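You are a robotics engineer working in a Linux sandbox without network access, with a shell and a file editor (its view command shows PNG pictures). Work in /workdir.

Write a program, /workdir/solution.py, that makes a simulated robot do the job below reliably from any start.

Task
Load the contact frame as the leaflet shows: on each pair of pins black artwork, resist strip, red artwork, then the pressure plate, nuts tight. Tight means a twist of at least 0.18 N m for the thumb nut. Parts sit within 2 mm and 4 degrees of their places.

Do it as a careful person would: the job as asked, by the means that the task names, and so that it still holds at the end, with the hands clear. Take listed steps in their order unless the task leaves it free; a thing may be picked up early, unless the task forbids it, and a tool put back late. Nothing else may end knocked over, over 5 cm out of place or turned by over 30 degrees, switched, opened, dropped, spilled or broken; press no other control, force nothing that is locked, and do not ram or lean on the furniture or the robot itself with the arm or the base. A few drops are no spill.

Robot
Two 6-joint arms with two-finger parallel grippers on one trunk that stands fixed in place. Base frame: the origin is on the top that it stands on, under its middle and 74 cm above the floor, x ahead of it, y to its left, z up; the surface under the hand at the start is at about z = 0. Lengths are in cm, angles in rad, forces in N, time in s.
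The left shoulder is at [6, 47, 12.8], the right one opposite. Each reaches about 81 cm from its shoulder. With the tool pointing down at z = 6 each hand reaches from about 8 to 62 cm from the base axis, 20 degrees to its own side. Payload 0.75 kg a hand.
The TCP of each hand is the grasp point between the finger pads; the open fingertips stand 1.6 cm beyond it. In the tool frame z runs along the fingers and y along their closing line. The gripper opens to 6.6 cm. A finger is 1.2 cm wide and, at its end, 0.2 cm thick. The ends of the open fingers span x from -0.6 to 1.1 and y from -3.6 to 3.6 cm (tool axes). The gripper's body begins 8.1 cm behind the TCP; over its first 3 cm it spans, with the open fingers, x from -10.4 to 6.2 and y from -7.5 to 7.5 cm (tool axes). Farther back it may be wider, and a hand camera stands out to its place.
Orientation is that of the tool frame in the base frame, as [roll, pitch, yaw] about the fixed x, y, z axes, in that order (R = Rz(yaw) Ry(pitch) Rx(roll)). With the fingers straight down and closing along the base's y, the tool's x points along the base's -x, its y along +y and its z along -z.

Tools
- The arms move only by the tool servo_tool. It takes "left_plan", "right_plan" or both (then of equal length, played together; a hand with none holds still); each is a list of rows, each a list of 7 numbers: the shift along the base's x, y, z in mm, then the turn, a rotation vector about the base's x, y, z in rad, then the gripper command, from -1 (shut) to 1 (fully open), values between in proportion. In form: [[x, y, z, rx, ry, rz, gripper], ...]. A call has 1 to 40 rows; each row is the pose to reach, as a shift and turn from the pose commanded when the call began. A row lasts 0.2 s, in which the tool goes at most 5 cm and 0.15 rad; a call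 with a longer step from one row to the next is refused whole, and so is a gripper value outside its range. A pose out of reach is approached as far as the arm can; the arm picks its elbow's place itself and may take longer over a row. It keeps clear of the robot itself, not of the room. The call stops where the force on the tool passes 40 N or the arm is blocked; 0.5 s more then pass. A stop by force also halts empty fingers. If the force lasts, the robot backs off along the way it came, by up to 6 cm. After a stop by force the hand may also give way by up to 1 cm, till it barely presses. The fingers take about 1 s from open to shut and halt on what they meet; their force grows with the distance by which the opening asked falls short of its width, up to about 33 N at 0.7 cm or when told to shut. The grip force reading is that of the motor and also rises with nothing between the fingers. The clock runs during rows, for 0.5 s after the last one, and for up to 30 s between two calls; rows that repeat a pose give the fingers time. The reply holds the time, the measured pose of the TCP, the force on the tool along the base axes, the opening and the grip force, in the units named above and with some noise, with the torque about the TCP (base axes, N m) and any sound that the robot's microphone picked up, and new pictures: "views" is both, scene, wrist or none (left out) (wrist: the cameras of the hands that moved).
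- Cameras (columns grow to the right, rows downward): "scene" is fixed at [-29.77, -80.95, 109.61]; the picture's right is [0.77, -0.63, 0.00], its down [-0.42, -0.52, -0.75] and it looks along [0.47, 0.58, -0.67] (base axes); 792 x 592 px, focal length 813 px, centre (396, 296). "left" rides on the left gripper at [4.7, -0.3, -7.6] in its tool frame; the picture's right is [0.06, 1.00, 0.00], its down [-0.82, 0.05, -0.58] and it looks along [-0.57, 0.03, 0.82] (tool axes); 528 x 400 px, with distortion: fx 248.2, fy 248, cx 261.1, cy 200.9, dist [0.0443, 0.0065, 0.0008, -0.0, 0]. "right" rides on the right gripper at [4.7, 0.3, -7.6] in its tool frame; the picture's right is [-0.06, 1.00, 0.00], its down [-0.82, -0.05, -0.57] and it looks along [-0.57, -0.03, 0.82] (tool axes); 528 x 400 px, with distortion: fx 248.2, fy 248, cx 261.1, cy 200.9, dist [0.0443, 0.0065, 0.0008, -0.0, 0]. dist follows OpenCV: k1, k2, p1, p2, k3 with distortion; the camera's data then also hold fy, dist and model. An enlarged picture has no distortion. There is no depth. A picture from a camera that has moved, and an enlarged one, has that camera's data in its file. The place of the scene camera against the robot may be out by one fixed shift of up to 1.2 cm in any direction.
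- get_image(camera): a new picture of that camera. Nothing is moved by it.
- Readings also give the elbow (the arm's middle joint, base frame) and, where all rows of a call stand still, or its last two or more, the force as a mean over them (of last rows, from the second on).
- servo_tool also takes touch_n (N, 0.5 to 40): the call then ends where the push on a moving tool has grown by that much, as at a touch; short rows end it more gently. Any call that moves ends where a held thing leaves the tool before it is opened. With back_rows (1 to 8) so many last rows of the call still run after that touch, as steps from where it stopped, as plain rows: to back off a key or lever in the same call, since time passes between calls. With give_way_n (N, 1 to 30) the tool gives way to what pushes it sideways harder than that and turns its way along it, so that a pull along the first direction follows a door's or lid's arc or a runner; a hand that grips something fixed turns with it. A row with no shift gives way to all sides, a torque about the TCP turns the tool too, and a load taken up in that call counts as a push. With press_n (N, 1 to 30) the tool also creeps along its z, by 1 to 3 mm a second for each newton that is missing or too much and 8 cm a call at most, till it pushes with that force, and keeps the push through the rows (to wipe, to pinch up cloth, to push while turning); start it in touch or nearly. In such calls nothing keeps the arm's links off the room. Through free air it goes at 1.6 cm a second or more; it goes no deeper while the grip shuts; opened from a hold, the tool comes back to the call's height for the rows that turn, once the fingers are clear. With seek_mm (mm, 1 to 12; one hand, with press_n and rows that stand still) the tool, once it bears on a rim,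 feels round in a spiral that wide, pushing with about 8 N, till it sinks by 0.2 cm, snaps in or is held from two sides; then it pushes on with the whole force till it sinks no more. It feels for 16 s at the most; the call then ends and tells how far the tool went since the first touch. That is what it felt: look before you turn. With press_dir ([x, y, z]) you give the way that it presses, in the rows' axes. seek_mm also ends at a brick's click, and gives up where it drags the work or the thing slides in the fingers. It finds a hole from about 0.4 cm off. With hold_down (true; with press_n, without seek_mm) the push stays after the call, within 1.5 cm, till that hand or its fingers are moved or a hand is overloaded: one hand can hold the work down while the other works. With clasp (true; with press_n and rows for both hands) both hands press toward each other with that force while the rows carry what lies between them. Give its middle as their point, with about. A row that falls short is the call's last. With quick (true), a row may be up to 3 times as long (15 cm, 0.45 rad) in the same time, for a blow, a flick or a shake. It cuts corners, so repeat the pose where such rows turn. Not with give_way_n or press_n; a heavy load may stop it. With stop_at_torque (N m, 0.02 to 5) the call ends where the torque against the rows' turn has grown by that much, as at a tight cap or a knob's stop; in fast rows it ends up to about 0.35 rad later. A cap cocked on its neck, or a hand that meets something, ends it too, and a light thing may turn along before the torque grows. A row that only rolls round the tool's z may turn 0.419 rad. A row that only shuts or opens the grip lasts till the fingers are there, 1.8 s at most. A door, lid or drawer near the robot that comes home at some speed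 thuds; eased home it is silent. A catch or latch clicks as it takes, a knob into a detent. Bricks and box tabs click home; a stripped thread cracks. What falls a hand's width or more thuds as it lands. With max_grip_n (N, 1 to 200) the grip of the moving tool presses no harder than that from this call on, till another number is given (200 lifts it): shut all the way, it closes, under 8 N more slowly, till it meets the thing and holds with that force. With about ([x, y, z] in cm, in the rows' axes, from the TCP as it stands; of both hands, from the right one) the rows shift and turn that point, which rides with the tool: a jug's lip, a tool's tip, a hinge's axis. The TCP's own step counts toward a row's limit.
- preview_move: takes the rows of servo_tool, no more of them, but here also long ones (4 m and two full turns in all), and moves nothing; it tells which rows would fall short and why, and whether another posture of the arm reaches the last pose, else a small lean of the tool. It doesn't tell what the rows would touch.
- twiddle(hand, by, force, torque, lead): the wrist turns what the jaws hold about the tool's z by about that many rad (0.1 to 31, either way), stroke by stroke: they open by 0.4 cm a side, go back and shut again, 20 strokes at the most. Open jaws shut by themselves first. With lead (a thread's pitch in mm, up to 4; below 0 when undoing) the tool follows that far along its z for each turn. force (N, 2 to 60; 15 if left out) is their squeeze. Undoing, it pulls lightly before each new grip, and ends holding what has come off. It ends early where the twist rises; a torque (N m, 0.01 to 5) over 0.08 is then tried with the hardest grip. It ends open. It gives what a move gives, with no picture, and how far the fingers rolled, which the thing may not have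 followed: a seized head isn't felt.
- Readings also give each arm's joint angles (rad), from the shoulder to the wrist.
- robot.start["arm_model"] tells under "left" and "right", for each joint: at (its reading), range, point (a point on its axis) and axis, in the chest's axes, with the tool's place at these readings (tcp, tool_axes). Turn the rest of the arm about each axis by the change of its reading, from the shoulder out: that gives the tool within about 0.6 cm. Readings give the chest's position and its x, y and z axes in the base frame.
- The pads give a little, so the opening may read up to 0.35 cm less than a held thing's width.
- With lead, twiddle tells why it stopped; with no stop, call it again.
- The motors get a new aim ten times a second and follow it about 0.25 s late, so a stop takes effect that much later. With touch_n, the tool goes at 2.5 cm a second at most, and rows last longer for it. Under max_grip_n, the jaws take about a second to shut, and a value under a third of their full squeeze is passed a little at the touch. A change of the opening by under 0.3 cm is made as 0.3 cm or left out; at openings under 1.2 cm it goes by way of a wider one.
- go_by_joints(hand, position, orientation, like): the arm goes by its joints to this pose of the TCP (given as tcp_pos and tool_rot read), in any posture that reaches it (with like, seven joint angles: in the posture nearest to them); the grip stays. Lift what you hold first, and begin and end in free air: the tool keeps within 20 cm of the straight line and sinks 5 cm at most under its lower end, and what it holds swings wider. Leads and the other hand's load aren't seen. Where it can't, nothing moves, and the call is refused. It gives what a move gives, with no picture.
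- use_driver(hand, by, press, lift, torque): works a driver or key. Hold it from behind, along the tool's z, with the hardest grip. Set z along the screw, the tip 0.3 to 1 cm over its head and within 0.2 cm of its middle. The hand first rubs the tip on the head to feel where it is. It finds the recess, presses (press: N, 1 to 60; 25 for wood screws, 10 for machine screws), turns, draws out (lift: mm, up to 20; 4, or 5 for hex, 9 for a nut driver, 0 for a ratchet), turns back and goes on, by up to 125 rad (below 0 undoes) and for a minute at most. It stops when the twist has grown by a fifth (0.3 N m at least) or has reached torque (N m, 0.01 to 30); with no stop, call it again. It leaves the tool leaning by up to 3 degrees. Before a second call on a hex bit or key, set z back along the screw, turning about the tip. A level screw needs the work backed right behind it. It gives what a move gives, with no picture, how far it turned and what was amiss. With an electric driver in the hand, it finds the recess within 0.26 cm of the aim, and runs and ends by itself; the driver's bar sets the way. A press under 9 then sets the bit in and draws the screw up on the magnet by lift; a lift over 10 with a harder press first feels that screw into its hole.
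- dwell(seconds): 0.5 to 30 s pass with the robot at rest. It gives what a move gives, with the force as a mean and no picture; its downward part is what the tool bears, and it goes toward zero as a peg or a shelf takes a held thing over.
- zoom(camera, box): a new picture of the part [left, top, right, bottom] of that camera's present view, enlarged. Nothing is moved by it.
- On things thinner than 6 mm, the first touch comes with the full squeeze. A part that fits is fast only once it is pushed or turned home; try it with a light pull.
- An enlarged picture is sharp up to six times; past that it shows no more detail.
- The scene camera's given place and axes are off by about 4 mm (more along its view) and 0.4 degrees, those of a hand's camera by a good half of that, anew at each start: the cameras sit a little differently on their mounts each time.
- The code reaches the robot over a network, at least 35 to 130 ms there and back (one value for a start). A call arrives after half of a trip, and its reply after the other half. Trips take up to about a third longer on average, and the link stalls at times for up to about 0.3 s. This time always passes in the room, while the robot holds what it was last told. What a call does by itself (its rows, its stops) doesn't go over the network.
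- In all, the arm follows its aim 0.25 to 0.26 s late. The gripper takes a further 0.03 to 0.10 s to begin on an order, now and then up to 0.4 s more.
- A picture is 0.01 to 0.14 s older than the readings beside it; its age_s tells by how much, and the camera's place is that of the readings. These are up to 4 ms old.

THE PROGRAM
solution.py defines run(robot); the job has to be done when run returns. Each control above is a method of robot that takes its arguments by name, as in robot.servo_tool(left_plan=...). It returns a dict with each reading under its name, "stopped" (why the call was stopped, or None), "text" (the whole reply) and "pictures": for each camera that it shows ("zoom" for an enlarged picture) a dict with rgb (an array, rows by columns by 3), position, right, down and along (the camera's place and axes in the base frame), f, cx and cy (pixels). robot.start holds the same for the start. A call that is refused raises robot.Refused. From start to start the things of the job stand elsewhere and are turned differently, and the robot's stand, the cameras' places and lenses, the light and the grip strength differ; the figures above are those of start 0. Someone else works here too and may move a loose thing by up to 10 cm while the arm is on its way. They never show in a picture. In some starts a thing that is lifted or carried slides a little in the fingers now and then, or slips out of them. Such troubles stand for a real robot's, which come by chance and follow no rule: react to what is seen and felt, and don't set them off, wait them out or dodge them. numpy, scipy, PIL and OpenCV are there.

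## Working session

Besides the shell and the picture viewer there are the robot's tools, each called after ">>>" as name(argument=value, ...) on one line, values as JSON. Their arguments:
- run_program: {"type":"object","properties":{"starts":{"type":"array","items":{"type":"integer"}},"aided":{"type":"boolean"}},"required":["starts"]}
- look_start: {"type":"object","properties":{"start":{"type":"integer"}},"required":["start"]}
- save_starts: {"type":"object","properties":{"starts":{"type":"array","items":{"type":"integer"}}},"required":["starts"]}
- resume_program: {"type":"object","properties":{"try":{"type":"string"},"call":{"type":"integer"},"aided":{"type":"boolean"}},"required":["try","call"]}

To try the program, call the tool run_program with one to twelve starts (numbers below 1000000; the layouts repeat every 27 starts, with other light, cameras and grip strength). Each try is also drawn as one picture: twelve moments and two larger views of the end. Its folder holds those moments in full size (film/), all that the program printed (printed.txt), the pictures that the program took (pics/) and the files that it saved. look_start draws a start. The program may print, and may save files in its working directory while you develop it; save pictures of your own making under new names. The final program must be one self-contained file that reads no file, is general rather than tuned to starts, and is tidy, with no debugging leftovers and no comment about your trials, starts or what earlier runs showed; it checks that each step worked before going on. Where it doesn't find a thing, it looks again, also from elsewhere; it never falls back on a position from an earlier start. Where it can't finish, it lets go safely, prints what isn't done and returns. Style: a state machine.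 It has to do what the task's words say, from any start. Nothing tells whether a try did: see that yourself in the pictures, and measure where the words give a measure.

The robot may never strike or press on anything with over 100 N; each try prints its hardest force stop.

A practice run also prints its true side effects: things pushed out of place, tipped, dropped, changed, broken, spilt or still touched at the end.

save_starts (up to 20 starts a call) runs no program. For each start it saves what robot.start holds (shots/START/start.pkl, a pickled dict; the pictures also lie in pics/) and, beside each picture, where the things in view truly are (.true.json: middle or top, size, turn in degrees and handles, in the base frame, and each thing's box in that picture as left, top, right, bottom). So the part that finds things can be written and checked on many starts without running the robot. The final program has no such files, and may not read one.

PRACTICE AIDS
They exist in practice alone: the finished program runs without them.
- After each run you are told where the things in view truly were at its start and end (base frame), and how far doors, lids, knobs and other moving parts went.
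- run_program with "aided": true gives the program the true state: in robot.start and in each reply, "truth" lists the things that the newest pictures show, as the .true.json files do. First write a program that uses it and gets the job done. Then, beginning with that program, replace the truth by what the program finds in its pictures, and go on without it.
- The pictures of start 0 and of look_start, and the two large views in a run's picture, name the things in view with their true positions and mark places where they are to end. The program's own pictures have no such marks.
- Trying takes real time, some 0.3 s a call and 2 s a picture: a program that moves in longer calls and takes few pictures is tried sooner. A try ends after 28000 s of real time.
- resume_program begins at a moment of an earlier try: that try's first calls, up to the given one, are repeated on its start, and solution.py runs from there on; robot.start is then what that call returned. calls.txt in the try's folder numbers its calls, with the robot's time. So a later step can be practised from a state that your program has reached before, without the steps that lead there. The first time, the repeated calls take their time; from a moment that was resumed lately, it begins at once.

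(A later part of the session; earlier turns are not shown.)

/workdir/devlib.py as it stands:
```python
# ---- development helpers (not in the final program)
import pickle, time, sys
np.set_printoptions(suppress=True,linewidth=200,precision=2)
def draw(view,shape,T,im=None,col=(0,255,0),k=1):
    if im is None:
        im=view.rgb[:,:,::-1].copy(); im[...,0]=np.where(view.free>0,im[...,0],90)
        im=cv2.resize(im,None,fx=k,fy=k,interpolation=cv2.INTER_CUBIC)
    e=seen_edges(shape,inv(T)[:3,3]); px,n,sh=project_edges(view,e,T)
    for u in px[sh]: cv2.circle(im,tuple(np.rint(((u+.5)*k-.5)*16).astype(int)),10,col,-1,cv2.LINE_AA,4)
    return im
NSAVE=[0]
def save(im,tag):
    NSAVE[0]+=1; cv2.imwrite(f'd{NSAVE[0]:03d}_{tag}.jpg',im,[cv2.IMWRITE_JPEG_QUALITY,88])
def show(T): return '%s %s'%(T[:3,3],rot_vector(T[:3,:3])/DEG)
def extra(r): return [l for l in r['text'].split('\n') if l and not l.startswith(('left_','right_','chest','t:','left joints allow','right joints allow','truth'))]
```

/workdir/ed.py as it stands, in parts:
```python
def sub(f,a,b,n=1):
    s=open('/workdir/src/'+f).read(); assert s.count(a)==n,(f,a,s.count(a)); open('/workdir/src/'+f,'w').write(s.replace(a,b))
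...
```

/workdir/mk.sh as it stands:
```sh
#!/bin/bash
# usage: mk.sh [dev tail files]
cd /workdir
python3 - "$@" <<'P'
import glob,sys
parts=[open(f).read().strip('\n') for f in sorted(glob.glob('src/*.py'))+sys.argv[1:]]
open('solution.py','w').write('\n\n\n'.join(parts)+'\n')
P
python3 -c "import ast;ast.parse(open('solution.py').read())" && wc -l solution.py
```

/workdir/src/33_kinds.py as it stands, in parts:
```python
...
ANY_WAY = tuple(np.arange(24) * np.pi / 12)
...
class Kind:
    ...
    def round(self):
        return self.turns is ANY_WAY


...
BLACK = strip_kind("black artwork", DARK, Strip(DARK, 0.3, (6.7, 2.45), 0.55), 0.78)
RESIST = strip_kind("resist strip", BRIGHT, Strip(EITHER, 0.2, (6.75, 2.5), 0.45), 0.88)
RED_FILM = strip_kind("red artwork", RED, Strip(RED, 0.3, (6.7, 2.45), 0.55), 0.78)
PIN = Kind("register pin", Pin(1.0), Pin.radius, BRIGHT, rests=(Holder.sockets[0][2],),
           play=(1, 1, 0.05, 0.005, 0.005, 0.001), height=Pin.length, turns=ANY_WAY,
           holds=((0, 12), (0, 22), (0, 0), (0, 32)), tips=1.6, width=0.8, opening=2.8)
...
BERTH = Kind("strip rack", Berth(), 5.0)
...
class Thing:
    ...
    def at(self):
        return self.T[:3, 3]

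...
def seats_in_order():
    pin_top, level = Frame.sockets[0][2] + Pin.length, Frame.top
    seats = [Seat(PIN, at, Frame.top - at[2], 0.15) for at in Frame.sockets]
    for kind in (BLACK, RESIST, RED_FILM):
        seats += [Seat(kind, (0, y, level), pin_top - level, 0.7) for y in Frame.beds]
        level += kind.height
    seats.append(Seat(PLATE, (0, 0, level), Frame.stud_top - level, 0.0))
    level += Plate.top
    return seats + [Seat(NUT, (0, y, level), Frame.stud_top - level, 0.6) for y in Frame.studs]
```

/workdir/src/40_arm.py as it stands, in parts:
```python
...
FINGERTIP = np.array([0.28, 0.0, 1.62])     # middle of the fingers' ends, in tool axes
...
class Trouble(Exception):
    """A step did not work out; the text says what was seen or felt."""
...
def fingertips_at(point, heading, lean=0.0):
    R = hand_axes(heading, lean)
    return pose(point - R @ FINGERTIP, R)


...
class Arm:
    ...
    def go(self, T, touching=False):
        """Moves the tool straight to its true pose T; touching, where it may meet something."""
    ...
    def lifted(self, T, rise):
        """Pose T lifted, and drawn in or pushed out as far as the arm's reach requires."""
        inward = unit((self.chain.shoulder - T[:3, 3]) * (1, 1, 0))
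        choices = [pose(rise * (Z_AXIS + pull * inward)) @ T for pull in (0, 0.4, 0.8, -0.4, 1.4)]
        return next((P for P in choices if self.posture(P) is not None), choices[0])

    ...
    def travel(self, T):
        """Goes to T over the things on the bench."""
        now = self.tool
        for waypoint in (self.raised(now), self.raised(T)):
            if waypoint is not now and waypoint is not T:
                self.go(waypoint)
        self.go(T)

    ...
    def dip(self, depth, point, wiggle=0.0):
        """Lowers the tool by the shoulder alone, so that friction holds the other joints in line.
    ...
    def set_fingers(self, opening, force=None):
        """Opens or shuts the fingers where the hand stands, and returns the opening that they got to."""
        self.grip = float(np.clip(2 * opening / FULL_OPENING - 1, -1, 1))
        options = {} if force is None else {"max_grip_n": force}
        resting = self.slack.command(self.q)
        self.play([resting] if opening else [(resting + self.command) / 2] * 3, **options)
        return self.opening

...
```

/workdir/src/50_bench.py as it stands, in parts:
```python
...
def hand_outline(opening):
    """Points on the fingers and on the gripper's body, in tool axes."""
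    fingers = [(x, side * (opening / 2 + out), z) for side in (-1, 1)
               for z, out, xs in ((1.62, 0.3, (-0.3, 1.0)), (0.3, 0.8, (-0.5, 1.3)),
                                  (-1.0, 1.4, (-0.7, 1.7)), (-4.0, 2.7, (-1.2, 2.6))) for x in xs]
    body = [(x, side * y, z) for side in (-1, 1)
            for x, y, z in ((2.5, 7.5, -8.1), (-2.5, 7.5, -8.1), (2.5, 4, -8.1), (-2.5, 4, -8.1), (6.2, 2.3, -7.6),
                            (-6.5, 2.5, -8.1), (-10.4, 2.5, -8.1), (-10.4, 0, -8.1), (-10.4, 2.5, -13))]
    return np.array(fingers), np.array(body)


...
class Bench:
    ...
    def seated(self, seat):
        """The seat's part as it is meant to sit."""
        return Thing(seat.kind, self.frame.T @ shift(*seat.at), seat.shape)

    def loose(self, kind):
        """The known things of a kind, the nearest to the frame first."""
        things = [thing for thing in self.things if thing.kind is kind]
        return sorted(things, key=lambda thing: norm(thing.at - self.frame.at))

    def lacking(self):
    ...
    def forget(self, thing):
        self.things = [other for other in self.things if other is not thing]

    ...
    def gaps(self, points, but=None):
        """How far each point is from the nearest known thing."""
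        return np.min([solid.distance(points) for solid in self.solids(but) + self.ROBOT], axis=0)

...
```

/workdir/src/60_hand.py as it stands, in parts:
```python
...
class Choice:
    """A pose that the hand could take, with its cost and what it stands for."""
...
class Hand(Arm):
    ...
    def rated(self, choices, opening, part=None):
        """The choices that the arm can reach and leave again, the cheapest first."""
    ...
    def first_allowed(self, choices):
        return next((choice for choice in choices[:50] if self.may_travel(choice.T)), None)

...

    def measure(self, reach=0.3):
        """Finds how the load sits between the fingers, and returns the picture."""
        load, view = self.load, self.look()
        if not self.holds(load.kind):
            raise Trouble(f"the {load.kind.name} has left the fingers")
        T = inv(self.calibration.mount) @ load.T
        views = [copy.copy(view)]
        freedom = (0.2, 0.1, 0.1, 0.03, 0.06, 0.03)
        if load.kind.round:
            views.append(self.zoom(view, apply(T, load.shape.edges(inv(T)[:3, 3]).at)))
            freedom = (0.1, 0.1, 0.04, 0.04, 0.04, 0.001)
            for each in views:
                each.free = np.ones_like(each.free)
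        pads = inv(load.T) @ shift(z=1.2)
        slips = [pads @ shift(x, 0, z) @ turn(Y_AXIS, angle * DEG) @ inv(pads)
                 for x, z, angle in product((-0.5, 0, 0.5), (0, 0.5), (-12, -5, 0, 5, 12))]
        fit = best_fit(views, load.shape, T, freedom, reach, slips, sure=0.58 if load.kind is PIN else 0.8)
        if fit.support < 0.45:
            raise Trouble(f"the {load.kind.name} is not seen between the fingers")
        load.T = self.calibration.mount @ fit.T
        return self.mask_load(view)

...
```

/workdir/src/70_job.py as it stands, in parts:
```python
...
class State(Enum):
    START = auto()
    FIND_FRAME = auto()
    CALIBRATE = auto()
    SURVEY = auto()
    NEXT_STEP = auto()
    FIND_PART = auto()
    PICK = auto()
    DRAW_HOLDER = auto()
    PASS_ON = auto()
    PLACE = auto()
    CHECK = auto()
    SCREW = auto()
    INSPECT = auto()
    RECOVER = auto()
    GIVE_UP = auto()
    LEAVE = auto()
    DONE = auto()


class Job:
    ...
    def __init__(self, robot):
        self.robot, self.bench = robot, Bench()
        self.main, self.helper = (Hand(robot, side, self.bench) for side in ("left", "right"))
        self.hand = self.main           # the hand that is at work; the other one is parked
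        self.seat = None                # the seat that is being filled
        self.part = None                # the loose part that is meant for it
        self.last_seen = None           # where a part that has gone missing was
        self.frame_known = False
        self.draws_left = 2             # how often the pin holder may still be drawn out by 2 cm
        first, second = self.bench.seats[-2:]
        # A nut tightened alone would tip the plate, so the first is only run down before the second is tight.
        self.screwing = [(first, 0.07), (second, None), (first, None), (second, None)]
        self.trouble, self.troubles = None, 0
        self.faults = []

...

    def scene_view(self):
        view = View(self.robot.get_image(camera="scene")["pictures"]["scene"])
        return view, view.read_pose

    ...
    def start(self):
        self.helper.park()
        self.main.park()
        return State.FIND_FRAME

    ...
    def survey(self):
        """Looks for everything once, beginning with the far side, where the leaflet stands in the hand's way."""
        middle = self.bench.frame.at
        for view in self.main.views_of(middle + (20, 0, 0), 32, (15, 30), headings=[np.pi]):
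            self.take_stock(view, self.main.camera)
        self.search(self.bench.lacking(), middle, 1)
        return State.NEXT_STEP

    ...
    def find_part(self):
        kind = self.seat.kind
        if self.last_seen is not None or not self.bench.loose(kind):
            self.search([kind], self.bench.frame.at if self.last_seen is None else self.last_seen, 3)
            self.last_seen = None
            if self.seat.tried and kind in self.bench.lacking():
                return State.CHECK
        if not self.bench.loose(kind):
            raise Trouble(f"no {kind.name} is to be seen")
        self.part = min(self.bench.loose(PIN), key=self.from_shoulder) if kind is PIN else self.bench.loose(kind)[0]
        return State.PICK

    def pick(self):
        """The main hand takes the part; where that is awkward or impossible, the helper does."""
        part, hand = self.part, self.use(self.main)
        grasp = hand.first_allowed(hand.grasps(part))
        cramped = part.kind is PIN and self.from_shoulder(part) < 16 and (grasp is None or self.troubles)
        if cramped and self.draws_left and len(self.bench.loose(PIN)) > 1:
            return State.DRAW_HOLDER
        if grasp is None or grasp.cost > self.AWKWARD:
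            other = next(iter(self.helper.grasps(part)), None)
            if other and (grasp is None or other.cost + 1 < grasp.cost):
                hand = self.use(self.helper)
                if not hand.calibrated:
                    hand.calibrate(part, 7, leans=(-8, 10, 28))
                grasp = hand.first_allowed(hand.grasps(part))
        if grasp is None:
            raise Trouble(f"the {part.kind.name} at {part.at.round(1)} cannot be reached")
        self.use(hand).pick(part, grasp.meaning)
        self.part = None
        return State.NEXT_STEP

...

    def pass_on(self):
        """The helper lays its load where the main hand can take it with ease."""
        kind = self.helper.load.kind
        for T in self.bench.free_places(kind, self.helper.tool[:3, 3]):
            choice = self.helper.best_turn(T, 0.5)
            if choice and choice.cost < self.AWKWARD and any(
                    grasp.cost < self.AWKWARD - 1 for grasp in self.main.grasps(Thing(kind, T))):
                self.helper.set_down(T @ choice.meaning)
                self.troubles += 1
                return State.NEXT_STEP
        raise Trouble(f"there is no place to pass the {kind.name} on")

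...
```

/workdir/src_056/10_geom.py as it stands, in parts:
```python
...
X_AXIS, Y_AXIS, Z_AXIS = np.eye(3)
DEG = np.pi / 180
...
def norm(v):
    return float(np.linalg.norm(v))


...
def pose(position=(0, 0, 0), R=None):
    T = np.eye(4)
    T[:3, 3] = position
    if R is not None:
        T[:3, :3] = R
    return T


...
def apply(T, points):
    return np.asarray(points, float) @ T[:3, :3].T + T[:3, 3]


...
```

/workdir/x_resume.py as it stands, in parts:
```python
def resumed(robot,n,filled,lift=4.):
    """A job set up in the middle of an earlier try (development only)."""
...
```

```bash
cd /workdir && for r in 043_start1:352 043_start3:466 049_start14:460 049_start23:436 049_start5:350 050_start5:360 053_start44:447 056_start44:458 056_start44:536 057_start55:333 057_start63:514; do d=${r%:*}; n=${r#*:}; echo "== $r"; grep -v preview runs/$d/log.txt | awk -v n=$n '{c=substr($1,2)+0; if(c>=n-14 && c<=n+14) print}' | grep -E "PICK|PLACE|set_fingers|TROUBLE|things|first_allowed|REPLY" | cut -c1-200 | head -12; done
```

```text
== 043_start1:352
[338] PICK t=351 left ('resist strip', (0, 5.0, 2.6999999999999997)) resist strip(48.1,41.1,1.40|-90)
[339]    first_allowed left n12 k0 cost0.8 tips[48.1 39.1  1.1] head90 lean20
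[349]    set_fingers (0, 15.0) -> 4.92 tips[48.16 39.11  0.97]
[352] REPLY stopped in row 1 (left hand): the held thing left the tool; the commanded pose is now the measured one []
[352] TROUBLE the left hand stopped: stopped in row 1 (left hand): the held thing left the tool; the commanded pose is now the measured one
[354]    set_fingers (1.5,) -> 1.49 tips[48.26 39.16  4.35]
[356]    first_allowed left n23 k0 cost0.3 tips[47.5 41.3 23.4] head-90 lean15
[359]    things resist strip(48.3,41.0,1.40|-88)
[359] PICK t=378 left ('resist strip', (0, 5.0, 2.6999999999999997)) resist strip(48.3,41.0,1.40|-88)
[360]    first_allowed left n12 k0 cost1.1 tips[48.2 43.   1.1] head-88 lean20
== 043_start3:466
[458]    set_fingers (0, 200.0) -> 1.57 tips[46.86 15.58  1.01]
[463] PLACE t=447 left ('pressure plate', (0, 0, 3.1999999999999997)) 
[464]    first_allowed left n2 k0 cost0.1 tips[31.7 18.1  4.2] head-1 lean14
[466] REPLY stopped in row 14 (left hand): the held thing left the tool; the commanded pose is now the measured one []
[466] TROUBLE the left hand stopped: stopped in row 14 (left hand): the held thing left the tool; the commanded pose is now the measured one
[468]    set_fingers (1.5,) -> 1.51 tips[39.11 17.02 10.87]
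[469]    first_allowed left n25 k0 cost0.2 tips[39.2 16.8 21.9] head30 lean15
[472]    things pressure plate(42.0,16.8,2.51|78)
[472] PICK t=461 left ('pressure plate', (0, 0, 3.1999999999999997)) pressure plate(42.0,16.8,2.51|78)
[473]    first_allowed left n6 k0 cost0.2 tips[42.3 16.8  3.8] head-105 lean12
== 049_start14:460
[448] PICK t=472 left ('red artwork', (0, 5.0, 2.9)) red artwork(44.3,-3.2,1.40|-87)
[449]    first_allowed left n5 k0 cost1.2 tips[44.4 -5.2  1. ] head93 lean30
[458]    set_fingers (0, 15.0) -> 4.95 tips[44.51 -5.22  0.9 ]
[460] REPLY stopped in row 1 (left hand): the held thing left the tool; the commanded pose is now the measured one []
[460] TROUBLE the left hand stopped: stopped in row 1 (left hand): the held thing left the tool; the commanded pose is now the measured one
[462]    set_fingers (1.5,) -> 1.5 tips[44.87 -5.44  4.01]
[464]    first_allowed left n3 k0 cost2.7 tips[37.   9.2 18.4] head-60 lean-25
[467]    things red artwork(44.3,-3.2,1.40|-87)
[467] PICK t=497 left ('red artwork', (0, 5.0, 2.9)) red artwork(44.3,-3.2,1.40|-87)
[468]    first_allowed left n5 k0 cost1.5 tips[44.4 -5.2  1. ] head93 lean30
== 049_start23:436
[429]    set_fingers (0, 15.0) -> 4.97 tips[42.93 47.43  0.89]
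[434] PLACE t=418 left ('red artwork', (0, 5.0, 2.9)) 
[435]    first_allowed left n2 k0 cost1.0 tips[29.6 22.9  3.1] head-1 lean20
[436] REPLY stopped in row 3 (left hand): the held thing left the tool; the commanded pose is now the measured one []
[436] TROUBLE the left hand stopped: stopped in row 3 (left hand): the held thing left the tool; the commanded pose is now the measured one
[438]    set_fingers (1.5,) -> 1.5 tips[43.17 47.35  9.18]
[439]    first_allowed left n31 k0 cost0.1 tips[42.8 46.9 21.5] head-30 lean15
[442]    things red artwork(43.4,45.0,1.40|85)
[442] PICK t=427 left ('red artwork', (0, 5.0, 2.9)) red artwork(43.4,45.0,1.40|85)
[443]    first_allowed left n12 k0 cost0.5 tips[43.5 46.9  1. ] head-95 lean20
== 049_start5:350
[350] REPLY stopped in row 8 (left hand): the held thing left the tool; the commanded pose is now the measured one []
[350] TROUBLE the left hand stopped: stopped in row 8 (left hand): the held thing left the tool; the commanded pose is now the measured one
[352]    set_fingers (1.72,) -> 1.73 tips[31.91 22.69  3.28]
[355]    first_allowed left n29 k1 cost0.6 tips[31.8 23.4 22.2] head-120 lean15
[359]    things black artwork(29.9,13.1,1.40|-0)
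[363]    first_allowed left n15 k3 cost1.5 tips[31.7 22.4 22.2] head0 lean15
== 050_start5:360
[355]    set_fingers (0, 15.0) -> 4.92 tips[55.43 36.87  0.91]
[360] TROUBLE the resist strip has left the fingers
[362]    set_fingers (1.5,) -> 1.49 tips[55.84 36.77  4.53]
[364]    first_allowed left n14 k0 cost0.9 tips[56.2 39.  23.6] head150 lean15
[367]    things resist strip(56.0,38.8,1.40|87)
[367] PICK t=362 left ('resist strip', (0, 5.0, 2.6999999999999997)) resist strip(56.0,38.8,1.40|87)
[368]    first_allowed left n6 k0 cost0.9 tips[55.9 36.8  1. ] head87 lean20
== 053_start44:447
[440]    set_fingers (0, 15.0) -> 4.94 tips[43.63 -7.21  0.95]
[445] PLACE t=469 left ('red artwork', (0, 5.0, 2.9)) 
[446]    first_allowed left n2 k0 cost0.4 tips[32.3 24.8  3.2] head177 lean30
[447] REPLY stopped in row 3 (left hand): the held thing left the tool; the commanded pose is now the measured one []
[447] TROUBLE the left hand stopped: stopped in row 3 (left hand): the held thing left the tool; the commanded pose is now the measured one
[449]    set_fingers (1.5,) -> 1.51 tips[43.83 -7.13 10.39]
[450]    first_allowed left n4 k0 cost2.4 tips[39.1 -2.1 21.1] head150 lean30
[454]    things red artwork(44.6,-4.6,1.40|86)
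[454] PICK t=486 left ('red artwork', (0, 5.0, 2.9)) red artwork(44.6,-4.6,1.40|86)
[455]    first_allowed left n12 k0 cost2.4 tips[44.5 -6.6  0.7] head81 lean30
== 056_start44:458
[458] REPLY stopped in row 11 (left hand): the held thing left the tool; the commanded pose is now the measured one []
[458] TROUBLE the left hand stopped: stopped in row 11 (left hand): the held thing left the tool; the commanded pose is now the measured one
[460]    set_fingers (1.73,) -> 1.74 tips[32.66 25.18  3.65]
[464]    first_allowed left n23 k0 cost0.0 tips[31.2 24.4 10.9] head-30 lean15
[469]    first_allowed left n13 k0 cost0.2 tips[30.  23.8 10.9] head-120 lean15
== 056_start44:536
[522]    first_allowed left n2 k0 cost1.3 tips[32.4 24.9  3.4] head176 lean20
[536] TROUBLE the red artwork has left the fingers
[538]    set_fingers (5.84,) -> 5.85 tips[32.52 24.85  3.79]
[542]    first_allowed left n23 k0 cost0.3 tips[30.9 25.4 10.9] head30 lean15
[547] PICK t=606 left ('pressure plate', (0, 0, 3.1999999999999997)) pressure plate(44.6,17.7,0.00|-1)
[548]    first_allowed left n4 k0 cost0.5 tips[44.6 17.7  1.3] head179 lean15
== 057_start55:333
[325]    set_fingers (0, 15.0) -> 4.94 tips[29.01 -6.01  0.91]
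[330] PLACE t=369 left ('resist strip', (0, -5.0, 2.6999999999999997)) 
[331]    first_allowed left n2 k0 cost1.3 tips[28.2 13.5  2.9] head0 lean20
[333] REPLY stopped in row 13 (left hand): the held thing left the tool; the commanded pose is now the measured one []
[333] TROUBLE the left hand stopped: stopped in row 13 (left hand): the held thing left the tool; the commanded pose is now the measured one
[335]    set_fingers (1.5,) -> 1.5 tips[28.34 10.87 10.29]
[336]    first_allowed left n26 k0 cost0.3 tips[30.4 11.1 21.7] head30 lean15
[339]    things resist strip(47.6,40.9,1.40|90) resist strip(31.4,5.2,0.90|20)
[339] PICK t=381 left ('resist strip', (0, -5.0, 2.6999999999999997)) resist strip(31.4,5.2,0.90|20)
[340]    first_allowed left n14 k0 cost2.4 tips[33.3  6.   0.6] head-164 lean23
== 057_start63:514
[507]    set_fingers (0, 15.0) -> 4.94 tips[36.53 -8.62  1.47]
[512] PLACE t=591 left ('red artwork', (0, 5.0, 2.9)) 
[513]    first_allowed left n2 k0 cost1.0 tips[28.2 23.9  3.7] head-0 lean30
[514] REPLY stopped in row 3 (left hand): the held thing left the tool; the commanded pose is now the measured one []
[514] TROUBLE the left hand stopped: stopped in row 3 (left hand): the held thing left the tool; the commanded pose is now the measured one
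[516]    set_fingers (1.5,) -> 1.49 tips[36.44 -8.71  9.76]
[517]    first_allowed left n4 k0 cost1.6 tips[32.1 -3.6 21. ] head150 lean30
[521]    things red artwork(36.6,-6.5,1.40|81)
[521] PICK t=607 left ('red artwork', (0, 5.0, 2.9)) red artwork(36.6,-6.5,1.40|81)
[522]    first_allowed left n12 k0 cost1.6 tips[36.3 -8.5  1. ] head81 lean30
```

```bash
cd /workdir && for s in 77 80 82 83 84; do ls runs/061_start$s/film | tail -3 | tr '\n' ' '; done; echo; cat m.py; cat x_resume.py; grep -n "INJECTED" runs/061_start*/log.txt
```

```text
09_438s.png 10_545s.png 11_658s.png 09_419s.png 10_518s.png 11_610s.png 09_1038s.png 10_1252s.png 11_1455s.png 09_274s.png 10_331s.png 11_408s.png 09_1857s.png 10_2007s.png 11_2185s.png 
#!/usr/bin/env python3
# usage: m.py run_glob pattern [cols] [scale] [slice]
import sys,os; from dv import *
d=sorted(glob.glob('runs/'+sys.argv[1]))[-1]; fs=sorted(sum([glob.glob(d+'/'+p) for p in sys.argv[2].split(',')],[]))
if len(sys.argv)>5: fs=eval('fs['+sys.argv[5]+']')
if os.path.exists('v/a.png'): os.remove('v/a.png')
mont(fs,int(sys.argv[3]) if len(sys.argv)>3 else 3,scale=float(sys.argv[4]) if len(sys.argv)>4 else 1,labels=[os.path.basename(f)[:-4] for f in fs]); print(d,len(fs))
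def resumed(robot,n,filled,lift=4.):
    """A job set up in the middle of an earlier try (development only)."""
    now=robot.start; robot.start=pickle.load(open('/workdir/shots/%d/start.pkl'%n,'rb'))
    R=Counting(robot); job=Job(R); now=R.dwell(seconds=.5)
    for h in (job.main,job.helper):
        h.read(now); h.command=h.slack.command(h.q); h.grip=float(np.clip(2*h.opening/6.6-1,-1,1))
    for s in job.bench.seats[:filled]: s.filled=True
    h=job.main; h.go(shift(z=lift)@h.tool); h.park()
    job.bench.frame.T=flat_pose(31,19,0,0); job.find_frame(); job.calibrate()
    return job
def tr(robot,name,near=None,cams=('left',)):
    for c in cams:
        t=[t for t in robot.get_image(camera=c)['truth'] if t['name']==name and (near is None or norm(np.array(t['centre'][:2])-near[:2])<5)]
        if t: return t[0]
runs/061_start58/log.txt:166:[264] INJECTED DROP black artwork [36.44 34.31  9.73]
runs/061_start58/log.txt:247:[395] INJECTED DROP resist strip [51.65 41.43  9.73]
runs/061_start58/log.txt:312:[491] INJECTED DROP red artwork [46.58 -0.13  9.39]
runs/061_start75/log.txt:219:[356] INJECTED DROP resist strip [44.94 42.39  9.66]
runs/061_start77/log.txt:188:[313] INJECTED DROP resist strip [29.87  7.13 10.23]
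runs/061_start80/log.txt:216:[355] INJECTED DROP resist strip [31.84 24.18 10.54]
runs/061_start81/log.txt:147:[257] INJECTED DROP black artwork [30.26 13.31 10.41]
runs/061_start81/log.txt:329:[536] INJECTED DROP pressure plate [46.36 18.54  7.61]
runs/061_start82/log.txt:201:[328] INJECTED DROP resist strip [29.73 -3.18  9.75]
runs/061_start82/log.txt:261:[421] INJECTED DROP red artwork [31.58 16.53 10.45]
runs/061_start83/log.txt:163:[258] INJECTED DROP black artwork [30.13 12.84 10.43]
runs/061_start84/log.txt:151:[250] INJECTED DROP black artwork [33.25 41.49  9.61]
runs/061_start84/log.txt:207:[351] INJECTED DROP black artwork [40.47 -4.03  9.7 ]
runs/061_start84/log.txt:254:[417] INJECTED DROP resist strip [32.83 -3.91  9.88]
runs/061_start84/log.txt:304:[484] INJECTED DROP resist strip [33.96 26.63 10.45]
runs/061_start84/log.txt:494:[781] INJECTED DROP red artwork [31.81 23.71 10.44]
```

```bash
cd /workdir && python3 - <<'E'
import cv2,glob,numpy as np
ims=[]
for s in (77,80,82,83,84):
    d=f'runs/061_start{s}'
    fs=sorted(glob.glob(d+'/d*_Strip.jpg'))
    for f in (fs[-1],):
        im=cv2.imread(f); im=cv2.resize(im,(528,400)); cv2.putText(im,str(s),(5,390),0,.7,(255,255,255),2); ims.append(im)
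f=sorted(glob.glob('runs/061_start80/film/*'))[-1]; im=cv2.imread(f); print(im.shape); ims.append(cv2.resize(im,(528,400)))
cv2.imwrite('v/a.png',np.vstack([np.hstack(ims[:3]),np.hstack(ims[3:])]))
E
```

```text
(400, 640, 3)
```

View /workdir/v/a.png

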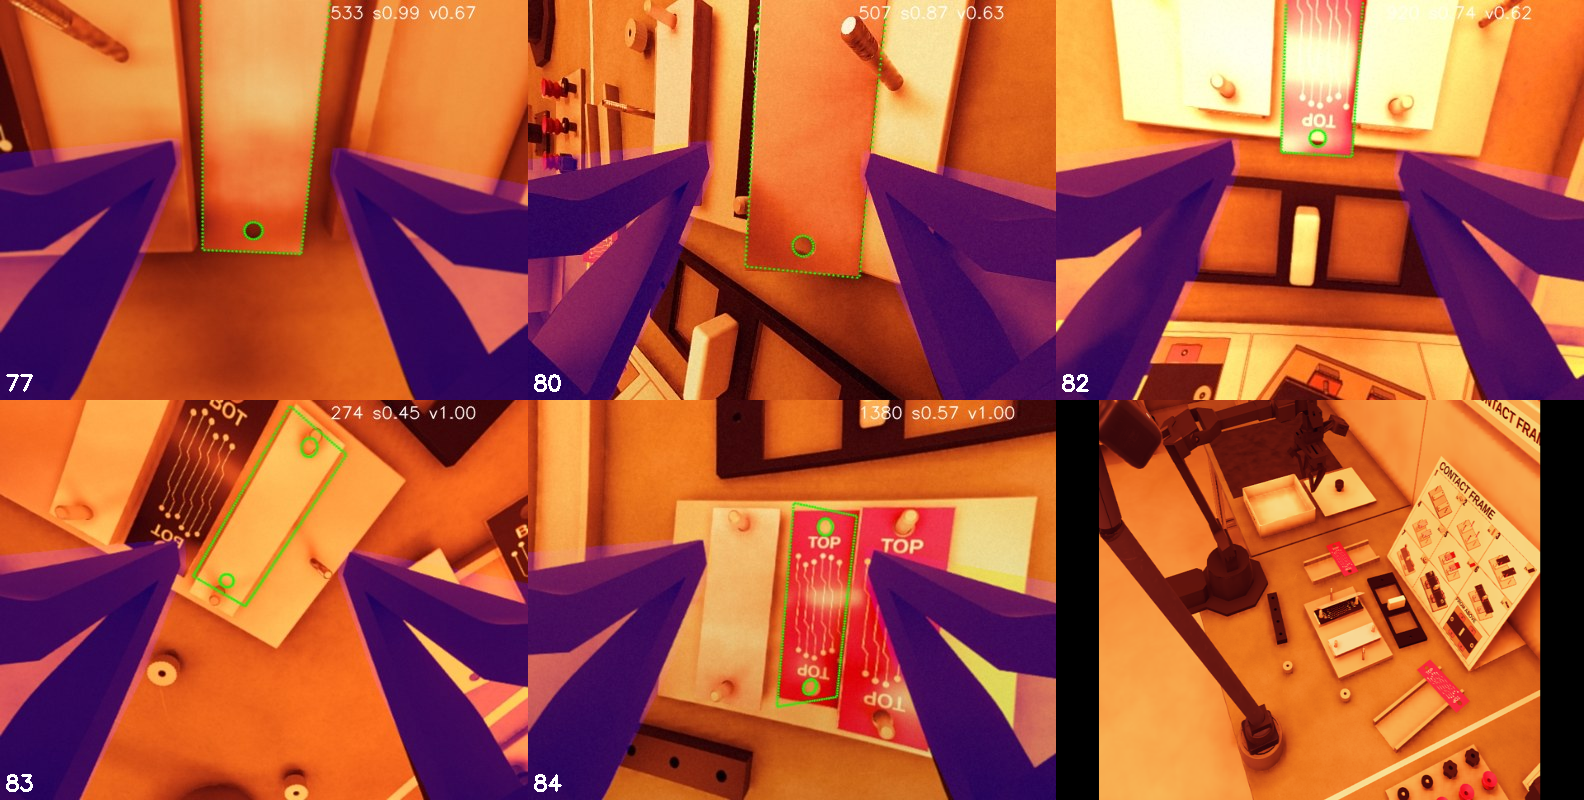

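```bash
cd /workdir && python3 - <<'E'
import cv2,glob,numpy as np
f=sorted(glob.glob('runs/061_start84/d*_Strip.jpg'))[-1]; im=cv2.imread(f)[80:360,140:440]; a=cv2.resize(im,None,fx=3,fy=3,interpolation=cv2.INTER_CUBIC)
cv2.imwrite('v/a.png',a)
E
ls v | head -30
```

```text
R.pkl
a.png
b.png
h.txt
scenes0.png
scenes1.png
scenes2.png
```

View /workdir/v/a.png

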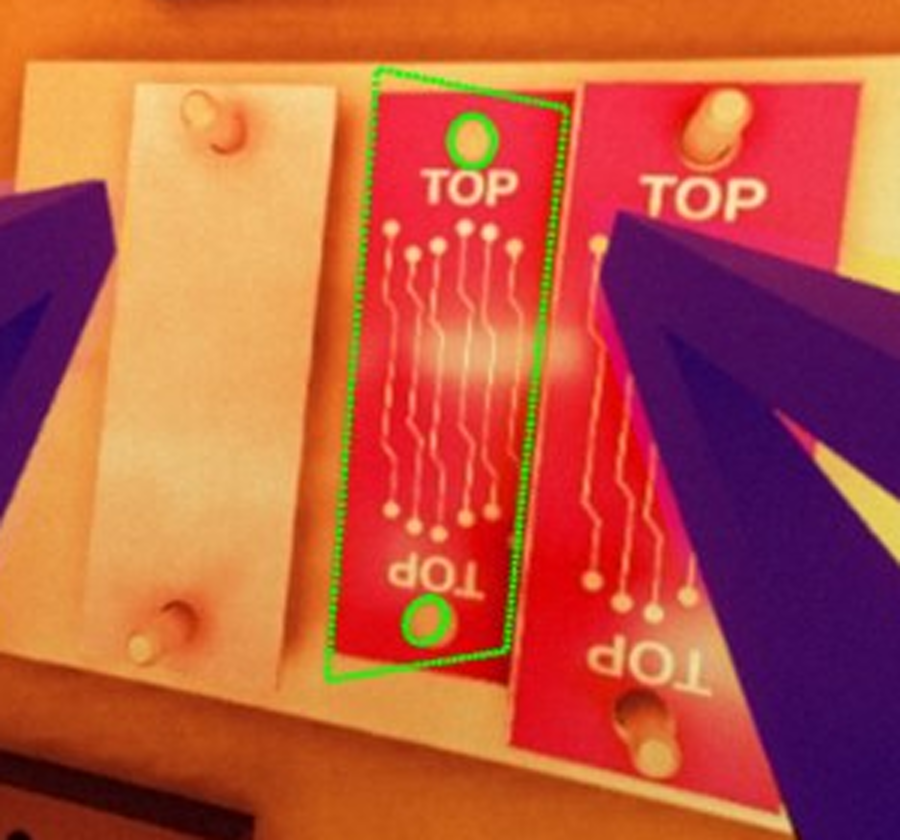

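```bash
cd /workdir && cp -r src src_061 && cat > /tmp/e.py <<'E'
from ed import *
sub('50_bench.py','''               for z, out, xs in ((1.62, 0.3, (-0.3, 1.0)), (0.3, 0.8, (-0.5, 1.3)),
''','''               for z, out, xs in ((1.62, 0.3, (-0.3, 1.0)), (1.05, 0.5, (-0.4, 1.1)), (0.3, 0.8, (-0.5, 1.3)),
''')
sub('70_job.py','''        self.part = min(self.bench.loose(PIN), key=self.from_shoulder) if kind is PIN else self.bench.loose(kind)[0]
''','''        self.part = min(self.bench.loose(kind), key=self.from_shoulder if kind is PIN else self.from_seat)
''')
sub('70_job.py','''    def scene_view(self):''','''    def from_seat(self, thing):
        return norm((thing.at - self.bench.seated(self.seat).at)[:2])

    def scene_view(self):''')
sub('50_bench.py','''        """The known things of a kind, the nearest to the frame first."""
        things = [thing for thing in self.things if thing.kind is kind]
        return sorted(things, key=lambda thing: norm(thing.at - self.frame.at))
''','''        """The known things of a kind, the nearest to the frame first."""
        things = [thing for thing in self.things if thing.kind is kind]
        return sorted(things, key=lambda thing: norm(thing.at - self.frame.at))
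''')
E
PYTHONPATH=. python3 /tmp/e.py; grep -n "loose(" src/*.py; grep -v preview runs/061_start83/log.txt | sed -n 160,200p | cut -c1-220;  grep -v preview runs/061_start82/log.txt | sed -n 255,310p | cut -c1-220
```

```text
src/50_bench.py:39:    def loose(self, kind):
src/50_bench.py:47:        return [kind for kind in dict.fromkeys(needs) if len(self.loose(kind)) < needs.count(kind)]
src/50_bench.py:54:        if thing.kind is BLACK and any(norm((holder.at - thing.at)[:2]) < 3 for holder in self.loose(HOLDER)):
src/50_bench.py:61:        places = [apply(inv(leaflet.T), thing.at) for leaflet in self.loose(LEAFLET)]
src/50_bench.py:66:        twins = [other for other in self.loose(thing.kind)
src/50_bench.py:106:            for berth in self.loose(BERTH):
src/70_job.py:135:        if self.last_seen is not None or not self.bench.loose(kind):
src/70_job.py:140:        if not self.bench.loose(kind):
src/70_job.py:142:        self.part = min(self.bench.loose(kind), key=self.from_shoulder if kind is PIN else self.from_seat)
src/70_job.py:150:        if cramped and self.draws_left and len(self.bench.loose(PIN)) > 1:
src/70_job.py:170:        for pin in sorted(bench.loose(PIN), key=lambda pin: norm(pin.at - self.part.at))[1:]:
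[253]    fit d045 Strip s0.87 v0.91 d10 [ 0.08 -0.   -0.  ] [-0.4  -0.65 -0.39]
[253] PLACE t=282 left ('black artwork', (0, -5.0, 2.4)) 
[254]    first_allowed left n2 k0 cost1.2 tips[27.9 12.3  2.7] head0 lean21
[258] INJECTED DROP black artwork [30.13 12.84 10.43]
[258] RECOVER t=290 left ('black artwork', (0, -5.0, 2.4)) 
[258] TROUBLE dropped at [30. 13. 10.]
[260]    set_fingers (2.56, None) -> 2.54 tips[28.13 12.74 10.1 ]
[260] CHECK t=292 left ('black artwork', (0, -5.0, 2.4)) 
[262]    fit d046 Strip s0.31 v0.80 d18 [ 0.03 -0.08 -0.93] [ 0.14 -3.28 -0.19]
[262]    sight RAISED the black artwork is not seen at [30.  12.3  2.4]
[262]    sees_seated NO
[263]    first_allowed left n22 k0 cost0.0 tips[30.4 11.6 10.6] head-60 lean15
[266]    fit d047 Strip s0.45 v1.00 d18 [-0.28 -0.15 -2.34] [0.07 0.95 0.37]
[266]    sight RAISED the black artwork is not seen at [30.  12.3  2.4]
[266]    sees_seated NO
[267]    first_allowed left n12 k0 cost0.2 tips[30.7 12.8 10.6] head30 lean15
[270]    fit d048 Strip s0.44 v1.00 d18 [-0.38  0.16 -2.47] [-1.21 -2.49  0.08]
[270]    sight RAISED the black artwork is not seen at [30.  12.3  2.4]
[270]    sees_seated NO
[271]    first_allowed left n6 k0 cost0.3 tips[29.2 11.9 10.6] head-150 lean15
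[274]    fit d049 Strip s0.45 v1.00 d18 [ 0.49 -0.13 -2.09] [ 1.98  1.56 -0.15]
[274]    sight RAISED the black artwork is not seen at [30.  12.3  2.4]
[274]    sees_seated NO
[274] RECOVER t=310 left ('black artwork', (0, -5.0, 2.4)) 
[274] TROUBLE the black artwork is not in its place
[275] FIND_PART t=312 left ('black artwork', (0, -5.0, 2.4)) 
[276]    first_allowed left n33 k0 cost0.2 tips[30.2 12.5 22.2] head0 lean15
[279]    things black artwork(30.1,17.5,1.40|1)
[279] PICK t=319 left ('black artwork', (0, -5.0, 2.4)) black artwork(30.1,17.5,1.40|1)
[279] RECOVER t=319 left ('black artwork', (0, -5.0, 2.4)) black artwork(30.1,17.5,1.40|1)
[279] TROUBLE the black artwork at [30.1 17.5  1.4] cannot be reached
[280] FIND_PART t=324 left ('black artwork', (0, -5.0, 2.4)) 
[281]    first_allowed left n35 k0 cost0.4 tips[30.1 17.8 22.2] head-180 lean15
[284]    things black artwork(30.2,17.6,1.40|1)
[284] PICK t=332 left ('black artwork', (0, -5.0, 2.4)) black artwork(30.2,17.6,1.40|1)
[284] RECOVER t=332 left ('black artwork', (0, -5.0, 2.4)) black artwork(30.2,17.6,1.40|1)
[284] TROUBLE the black artwork at [30.2 17.6  1.4] cannot be reached
[285] FIND_PART t=336 left ('black artwork', (0, -5.0, 2.4)) 
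[286]    first_allowed left n36 k0 cost0.2 tips[29.9 17.6 22.2] head-90 lean15
[289]    things black artwork(30.1,17.6,1.40|1) black artwork(38.8,-8.0,1.40|70)
[289] PICK t=341 left ('black artwork', (0, -5.0, 2.4)) black artwork(30.1,17.6,1.40|1)
[409]    settle miss 0.04 0.03
[410]    settle miss 0.09 0.07
[411]    set_fingers (0, 15.0) -> 4.96 tips[39.75 42.74  0.83]
[416]    fit d084 Strip s0.89 v0.86 d10 [ 0.01 -0.02  0.1 ] [-0.88  0.24  0.39]
[416] PLACE t=450 left ('red artwork', (0, -5.0, 2.9)) 
[417]    first_allowed left n2 k0 cost1.2 tips[28.3 13.3  3.1] head-1 lean20
[421] INJECTED DROP red artwork [31.58 16.53 10.45]
[421] RECOVER t=461 left ('red artwork', (0, -5.0, 2.9)) 
[421] TROUBLE dropped at [32. 17. 10.]
[423]    set_fingers (1.5, None) -> 1.49 tips[29.73 16.79  9.82]
[423] FIND_PART t=464 left ('red artwork', (0, -5.0, 2.9)) 
[424]    first_allowed left n36 k0 cost0.2 tips[31.3 16.6 22.2] head-120 lean15
[428]    first_allowed left n19 k0 cost0.3 tips[31.8 16.2 22.2] head30 lean15
[432]    first_allowed left n5 k0 cost0.7 tips[31.7 16.8 22.2] head150 lean15
[436]    first_allowed left n18 k0 cost0.5 tips[47.2 18.7 22.2] head-180 lean15
[440]    first_allowed left n20 k0 cost0.1 tips[13.  18.1 22.2] head-60 lean15
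[443]    things red artwork(45.3,-6.6,1.40|82)
[444]    first_allowed left n7 k0 cost1.5 tips[30.6  0.1 21.4] head90 lean30
[448]    things red artwork(45.1,-6.3,1.40|81)
[449]    first_allowed left n40 k0 cost0.1 tips[30.3 42.  22.2] head0 lean15
[453]    first_allowed left n3 k0 cost2.7 tips[39.8  6.4 17. ] head-60 lean-25
[456]    things red artwork(45.3,-6.6,1.40|82)
[457]    first_allowed left n4 k0 cost1.4 tips[16.4 -0.9 21.4] head60 lean30
[461]    first_allowed left n30 k0 cost0.3 tips[46.9 42.3 22.2] head-90 lean15
[465]    first_allowed left n26 k0 cost0.4 tips[13.6 42.4 22.2] head90 lean15
[469]    first_allowed left n18 k0 cost0.5 tips[47.2 18.7 22.2] head-180 lean15
[474]    things red artwork(45.1,-6.3,1.40|81)
[475]    first_allowed left n12 k0 cost1.2 tips[47.6 18.4 22.2] head90 lean15
[478]    things red artwork(32.6,18.7,1.40|1)
[478] PICK t=590 left ('red artwork', (0, -5.0, 2.9)) red artwork(32.6,18.7,1.40|1)
[479]    first_allowed left n2 k0 cost4.7 tips[37.8 18.8  1. ] head1 lean30
[482]    fit d085 Strip s0.70 v0.78 d19 [-0.22 -0.06 -0.21] [-14.33  -3.02   0.49]
[482]    sight RAISED the red artwork is not seen at [32.6 18.7  1.4]
[482] RECOVER t=598 left ('red artwork', (0, -5.0, 2.9)) red artwork(32.6,18.7,1.40|1)
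[482] TROUBLE the red artwork is not seen at [32.6 18.7  1.4]
[483] FIND_PART t=600 left ('red artwork', (0, -5.0, 2.9)) 
[484]    first_allowed left n37 k0 cost0.3 tips[32.3 18.8 22.2] head-120 lean15
[488]    first_allowed left n20 k0 cost0.6 tips[32.8 18.4 22.2] head30 lean15
[492]    first_allowed left n5 k0 cost1.1 tips[32.9 18.9 22.2] head120 lean15
[496]    first_allowed left n18 k0 cost0.7 tips[47.2 18.7 22.2] head-180 lean15
[501]    first_allowed left n20 k0 cost0.4 tips[13.5 18.  22.2] head30 lean15
[504]    things red artwork(33.1,18.6,0.00|2)
[504] PICK t=646 left ('red artwork', (0, -5.0, 2.9)) red artwork(33.1,18.6,0.00|2)
[504] RECOVER t=646 left ('red artwork', (0, -5.0, 2.9)) red artwork(33.1,18.6,0.00|2)
[504] TROUBLE the red artwork at [33.1 18.6  0. ] cannot be reached
[505] FIND_PART t=650 left ('red artwork', (0, -5.0, 2.9)) 
[506]    first_allowed left n37 k0 cost0.8 tips[32.8 18.7 22.2] head-120 lean15
[510]    first_allowed left n20 k0 cost0.9 tips[33.4 18.8 22.2] head120 lean15
[514]    first_allowed left n8 k0 cost1.0 tips[33.3 18.3 22.2] head30 lean15
[518]    first_allowed left n18 k0 cost0.7 tips[47.5 18.5 22.2] head120 lean15
[522]    first_allowed left n20 k0 cost0.5 tips[13.3 18.  22.2] head0 lean15
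[525]    things red artwork(34.2,18.6,-1.56|2)
[525] PICK t=691 left ('red artwork', (0, -5.0, 2.9)) red artwork(34.2,18.6,-1.56|2)
[526]    first_allowed left n3 k0 cost4.0 tips[32.  18.6 -0. ] head2 lean13
[529]    fit d086 Strip s0.60 v1.00 d21 [-0.31 -0.03  1.23] [-0.53 13.64 -0.89]
[532]    fit d087 Strip s0.46 v1.00 d14 [ 0.23 -0.03  0.08] [-0.41  1.56 -0.33]
```

```bash
cd /workdir && cat > /tmp/e.py <<'E'
from ed import *
sub('50_bench.py','''        """The known things of a kind, the nearest to the frame first."""
        things = [thing for thing in self.things if thing.kind is kind]
        return sorted(things, key=lambda thing: norm(thing.at - self.frame.at))
''','''        return [thing for thing in self.things if thing.kind is kind]
''')
sub('50_bench.py','''            for berth in self.loose(BERTH):''','''            for berth in sorted(self.loose(BERTH), key=lambda berth: norm(berth.at - self.frame.at)):''')
sub('60_hand.py','''    def measure(self, reach=0.3):''','''    def slide(self, part, length):
        """Presses the shut fingers onto a strip near its leading end, and slides it along its length."""
        spot = apply(part.T, (np.sign(length) * 3.5, 0, part.kind.height + 1.2))
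        choices = [Choice(0.0, fingertips_at(spot, heading, lean * DEG)) for heading in ANY_WAY[::2] for lean in (0, 20)]
        choice = self.first_allowed(self.rated(choices, 0.0, part))
        if choice is None:
            raise Trouble(f"the {part.kind.name} at {part.at.round(1)} cannot be reached")
        self.set_fingers(0, part.kind.force)
        self.travel(choice.T)
        self.dip(2.2, FINGERTIP)
        self.go(pose(length * part.T[:3, 0] - 0.3 * Z_AXIS) @ self.tool, touching=True)
        self.go(self.lifted(self.tool, 3), touching=True)

    def measure(self, reach=0.3):''')
sub('70_job.py','''    PASS_ON = auto()''','''    SLIDE_OUT = auto()
    PASS_ON = auto()''')
sub('70_job.py','''        self.draws_left = 2             # how often the pin holder may still be drawn out by 2 cm
''','''        self.draws_left = 2             # how often the pin holder may still be drawn out by 2 cm
        self.slides_left = 3            # how often a strip may still be slid out of a tight spot
''')
sub('70_job.py','''        if grasp is None or grasp.cost > self.AWKWARD:
''','''        hemmed_in = part.kind in STRIPS and norm(part.at - self.bench.frame.at) < 17
        if hemmed_in and self.slides_left and (grasp is None or self.troubles > 3):
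            return State.SLIDE_OUT
        if grasp is None or grasp.cost > self.AWKWARD:
''')
sub('70_job.py','''    def pass_on(self):''','''    def slide_out(self):
        """Slides a strip that has fallen on or against the frame till one end of it stands free."""
        part, hand = self.part, self.main
        self.bench.forget(part)
        self.slides_left -= 1

        def room_at_end(length):
            return self.bench.gaps(apply(part.T, [(2.2 * length, y, 0.5) for y in (-3.5, 0, 3.5)])).min()

        length = max((-5, 5), key=room_at_end)
        hand.slide(part, length)
        self.last_seen, self.part, self.troubles = apply(part.T, (length, 0, 0)) * (1, 1, 0), None, 1
        return State.NEXT_STEP

    def pass_on(self):''')
sub('33_kinds.py','''PIN = Kind("register pin"''','''STRIPS = (BLACK, RESIST, RED_FILM)
PIN = Kind("register pin"''')
sub('33_kinds.py','''    for kind in (BLACK, RESIST, RED_FILM):''','''    for kind in STRIPS:''')
E
PYTHONPATH=. python3 /tmp/e.py; ls shots | tr '\n' ' '; cat > x_res.py <<'E'
def run(robot):
    f=robot.start['pictures']['left']['f'] if 'pictures' in robot.start and 'left' in robot.start['pictures'] else 0
    n,filled=RES
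    job=resumed(robot,n,filled); job.frame_known=True; job.survey(); job.troubles=1
    job.start=lambda: State.NEXT_STEP
    ns=job.next_step
    job.next_step=lambda: State.LEAVE if job.bench.seats[filled].filled else ns()
    job.run()
E
grep -n "INJECTED" runs/061_start{77,80,82,83,84}/log.txt; for s in 77 80 82 83 84; do grep -E "FIND_PART" runs/061_start$s/log.txt | tail -12 | head -3; done
```

```text
0 1 10 11 12 13 14 15 16 17 18 19 2 20 21 22 23 24 25 26 27 28 29 3 30 31 32 33 34 35 36 37 38 39 4 5 6 7 8 9 runs/061_start77/log.txt:188:[313] INJECTED DROP resist strip [29.87  7.13 10.23]
runs/061_start80/log.txt:216:[355] INJECTED DROP resist strip [31.84 24.18 10.54]
runs/061_start82/log.txt:201:[328] INJECTED DROP resist strip [29.73 -3.18  9.75]
runs/061_start82/log.txt:261:[421] INJECTED DROP red artwork [31.58 16.53 10.45]
runs/061_start83/log.txt:163:[258] INJECTED DROP black artwork [30.13 12.84 10.43]
runs/061_start84/log.txt:151:[250] INJECTED DROP black artwork [33.25 41.49  9.61]
runs/061_start84/log.txt:207:[351] INJECTED DROP black artwork [40.47 -4.03  9.7 ]
runs/061_start84/log.txt:254:[417] INJECTED DROP resist strip [32.83 -3.91  9.88]
runs/061_start84/log.txt:304:[484] INJECTED DROP resist strip [33.96 26.63 10.45]
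runs/061_start84/log.txt:494:[781] INJECTED DROP red artwork [31.81 23.71 10.44]
[259] FIND_PART t=273 left ('black artwork', (0, 5.0, 2.4)) 
[293] FIND_PART t=308 left ('resist strip', (0, -5.0, 2.6999999999999997)) 
[315] FIND_PART t=332 left ('resist strip', (0, -5.0, 2.6999999999999997)) 
[268] FIND_PART t=306 left ('black artwork', (0, 5.0, 2.4)) 
[303] FIND_PART t=343 left ('resist strip', (0, -5.0, 2.6999999999999997)) 
[335] FIND_PART t=377 left ('resist strip', (0, 5.0, 2.6999999999999997)) 
[366] FIND_PART t=404 left ('resist strip', (0, 5.0, 2.6999999999999997)) 
[400] FIND_PART t=435 left ('red artwork', (0, -5.0, 2.9)) 
[423] FIND_PART t=464 left ('red artwork', (0, -5.0, 2.9)) 
[159] FIND_PART t=201 left ('register pin', (-5.6, 5.0, 1.2)) 
[199] FIND_PART t=236 left ('register pin', (5.6, 5.0, 1.2)) 
[238] FIND_PART t=266 left ('black artwork', (0, -5.0, 2.4)) 
[691] FIND_PART t=824 left ('resist strip', (0, 5.0, 2.6999999999999997)) 
[727] FIND_PART t=862 left ('red artwork', (0, -5.0, 2.9)) 
[760] FIND_PART t=894 left ('red artwork', (0, 5.0, 2.9)) 
```

>>> save_starts(starts=[77,80,82,83,84])

```text
shots/77: start.pkl, pics/000_scene.true.json, pics/000_right.true.json, pics/000_left.true.json
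shots/80: start.pkl, pics/000_scene.true.json, pics/000_right.true.json, pics/000_left.true.json
shots/82: start.pkl, pics/000_scene.true.json, pics/000_right.true.json, pics/000_left.true.json
shots/83: start.pkl, pics/000_scene.true.json, pics/000_right.true.json, pics/000_left.true.json
shots/84: start.pkl, pics/000_scene.true.json, pics/000_right.true.json, pics/000_left.true.json
```

```bash
cd /workdir && grep -E "RECOVER|set_fingers" runs/061_start80/log.txt | sed -n '/^\[355\]/,+2p'; grep -E "RECOVER|FIND_PART|PICK" runs/061_start84/log.txt | tail -22 | head -16; cat > x_res.py <<'E'
def run(robot):
    RES={332:(77,6),400:(80,7),464:(82,8),292:(83,4),1500:(84,9)}
    n,filled=RES[min(RES,key=lambda t:abs(t-robot.start['t']))]; print(n)
    job=resumed(robot,n,filled); job.frame_known=True; job.troubles=1; job.survey()
    job.start=lambda: State.NEXT_STEP
    job.seat=job.bench.seats[filled]; job.last_seen=job.bench.frame.at
    ns=job.next_step
    job.next_step=lambda: State.LEAVE if job.bench.seats[filled].filled else ns()
    job.run()
E
./mk.sh devlib.py trace.py x_resume.py x_res.py
```

```text
[355] RECOVER t=401 left ('resist strip', (0, 5.0, 2.6999999999999997)) 
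[357]    set_fingers (1.5, None) -> 1.5 tips[29.91 24.31  9.98]
[371] RECOVER t=420 left ('resist strip', (0, 5.0, 2.6999999999999997)) 
[802] PICK t=942 left ('red artwork', (0, 5.0, 2.9)) red artwork(32.2,18.7,0.52|1)
[807] RECOVER t=951 left ('red artwork', (0, 5.0, 2.9)) red artwork(32.2,19.2,-0.24|-2)
[809] FIND_PART t=953 left ('red artwork', (0, 5.0, 2.9)) 
[959] RECOVER t=1268 left ('red artwork', (0, 5.0, 2.9)) 
[960] FIND_PART t=1269 left ('red artwork', (0, 5.0, 2.9)) 
[964] PICK t=1277 left ('red artwork', (0, 5.0, 2.9)) red artwork(32.2,18.7,0.47|1)
[969] RECOVER t=1285 left ('red artwork', (0, 5.0, 2.9)) red artwork(32.2,18.8,0.41|1)
[971] FIND_PART t=1287 left ('red artwork', (0, 5.0, 2.9)) 
[1121] RECOVER t=1603 left ('red artwork', (0, 5.0, 2.9)) 
[1122] FIND_PART t=1605 left ('red artwork', (0, 5.0, 2.9)) 
[1134] PICK t=1625 left ('red artwork', (0, 5.0, 2.9)) red artwork(32.2,18.7,0.38|1)
[1134] RECOVER t=1625 left ('red artwork', (0, 5.0, 2.9)) red artwork(32.2,18.7,0.38|1)
[1135] FIND_PART t=1629 left ('red artwork', (0, 5.0, 2.9)) 
[1222] PICK t=1804 left ('red artwork', (0, 5.0, 2.9)) red artwork(32.3,18.7,1.40|-1)
[1222] RECOVER t=1804 left ('red artwork', (0, 5.0, 2.9)) red artwork(32.3,18.7,1.40|-1)
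[1223] FIND_PART t=1809 left ('red artwork', (0, 5.0, 2.9)) 
2134 solution.py
```

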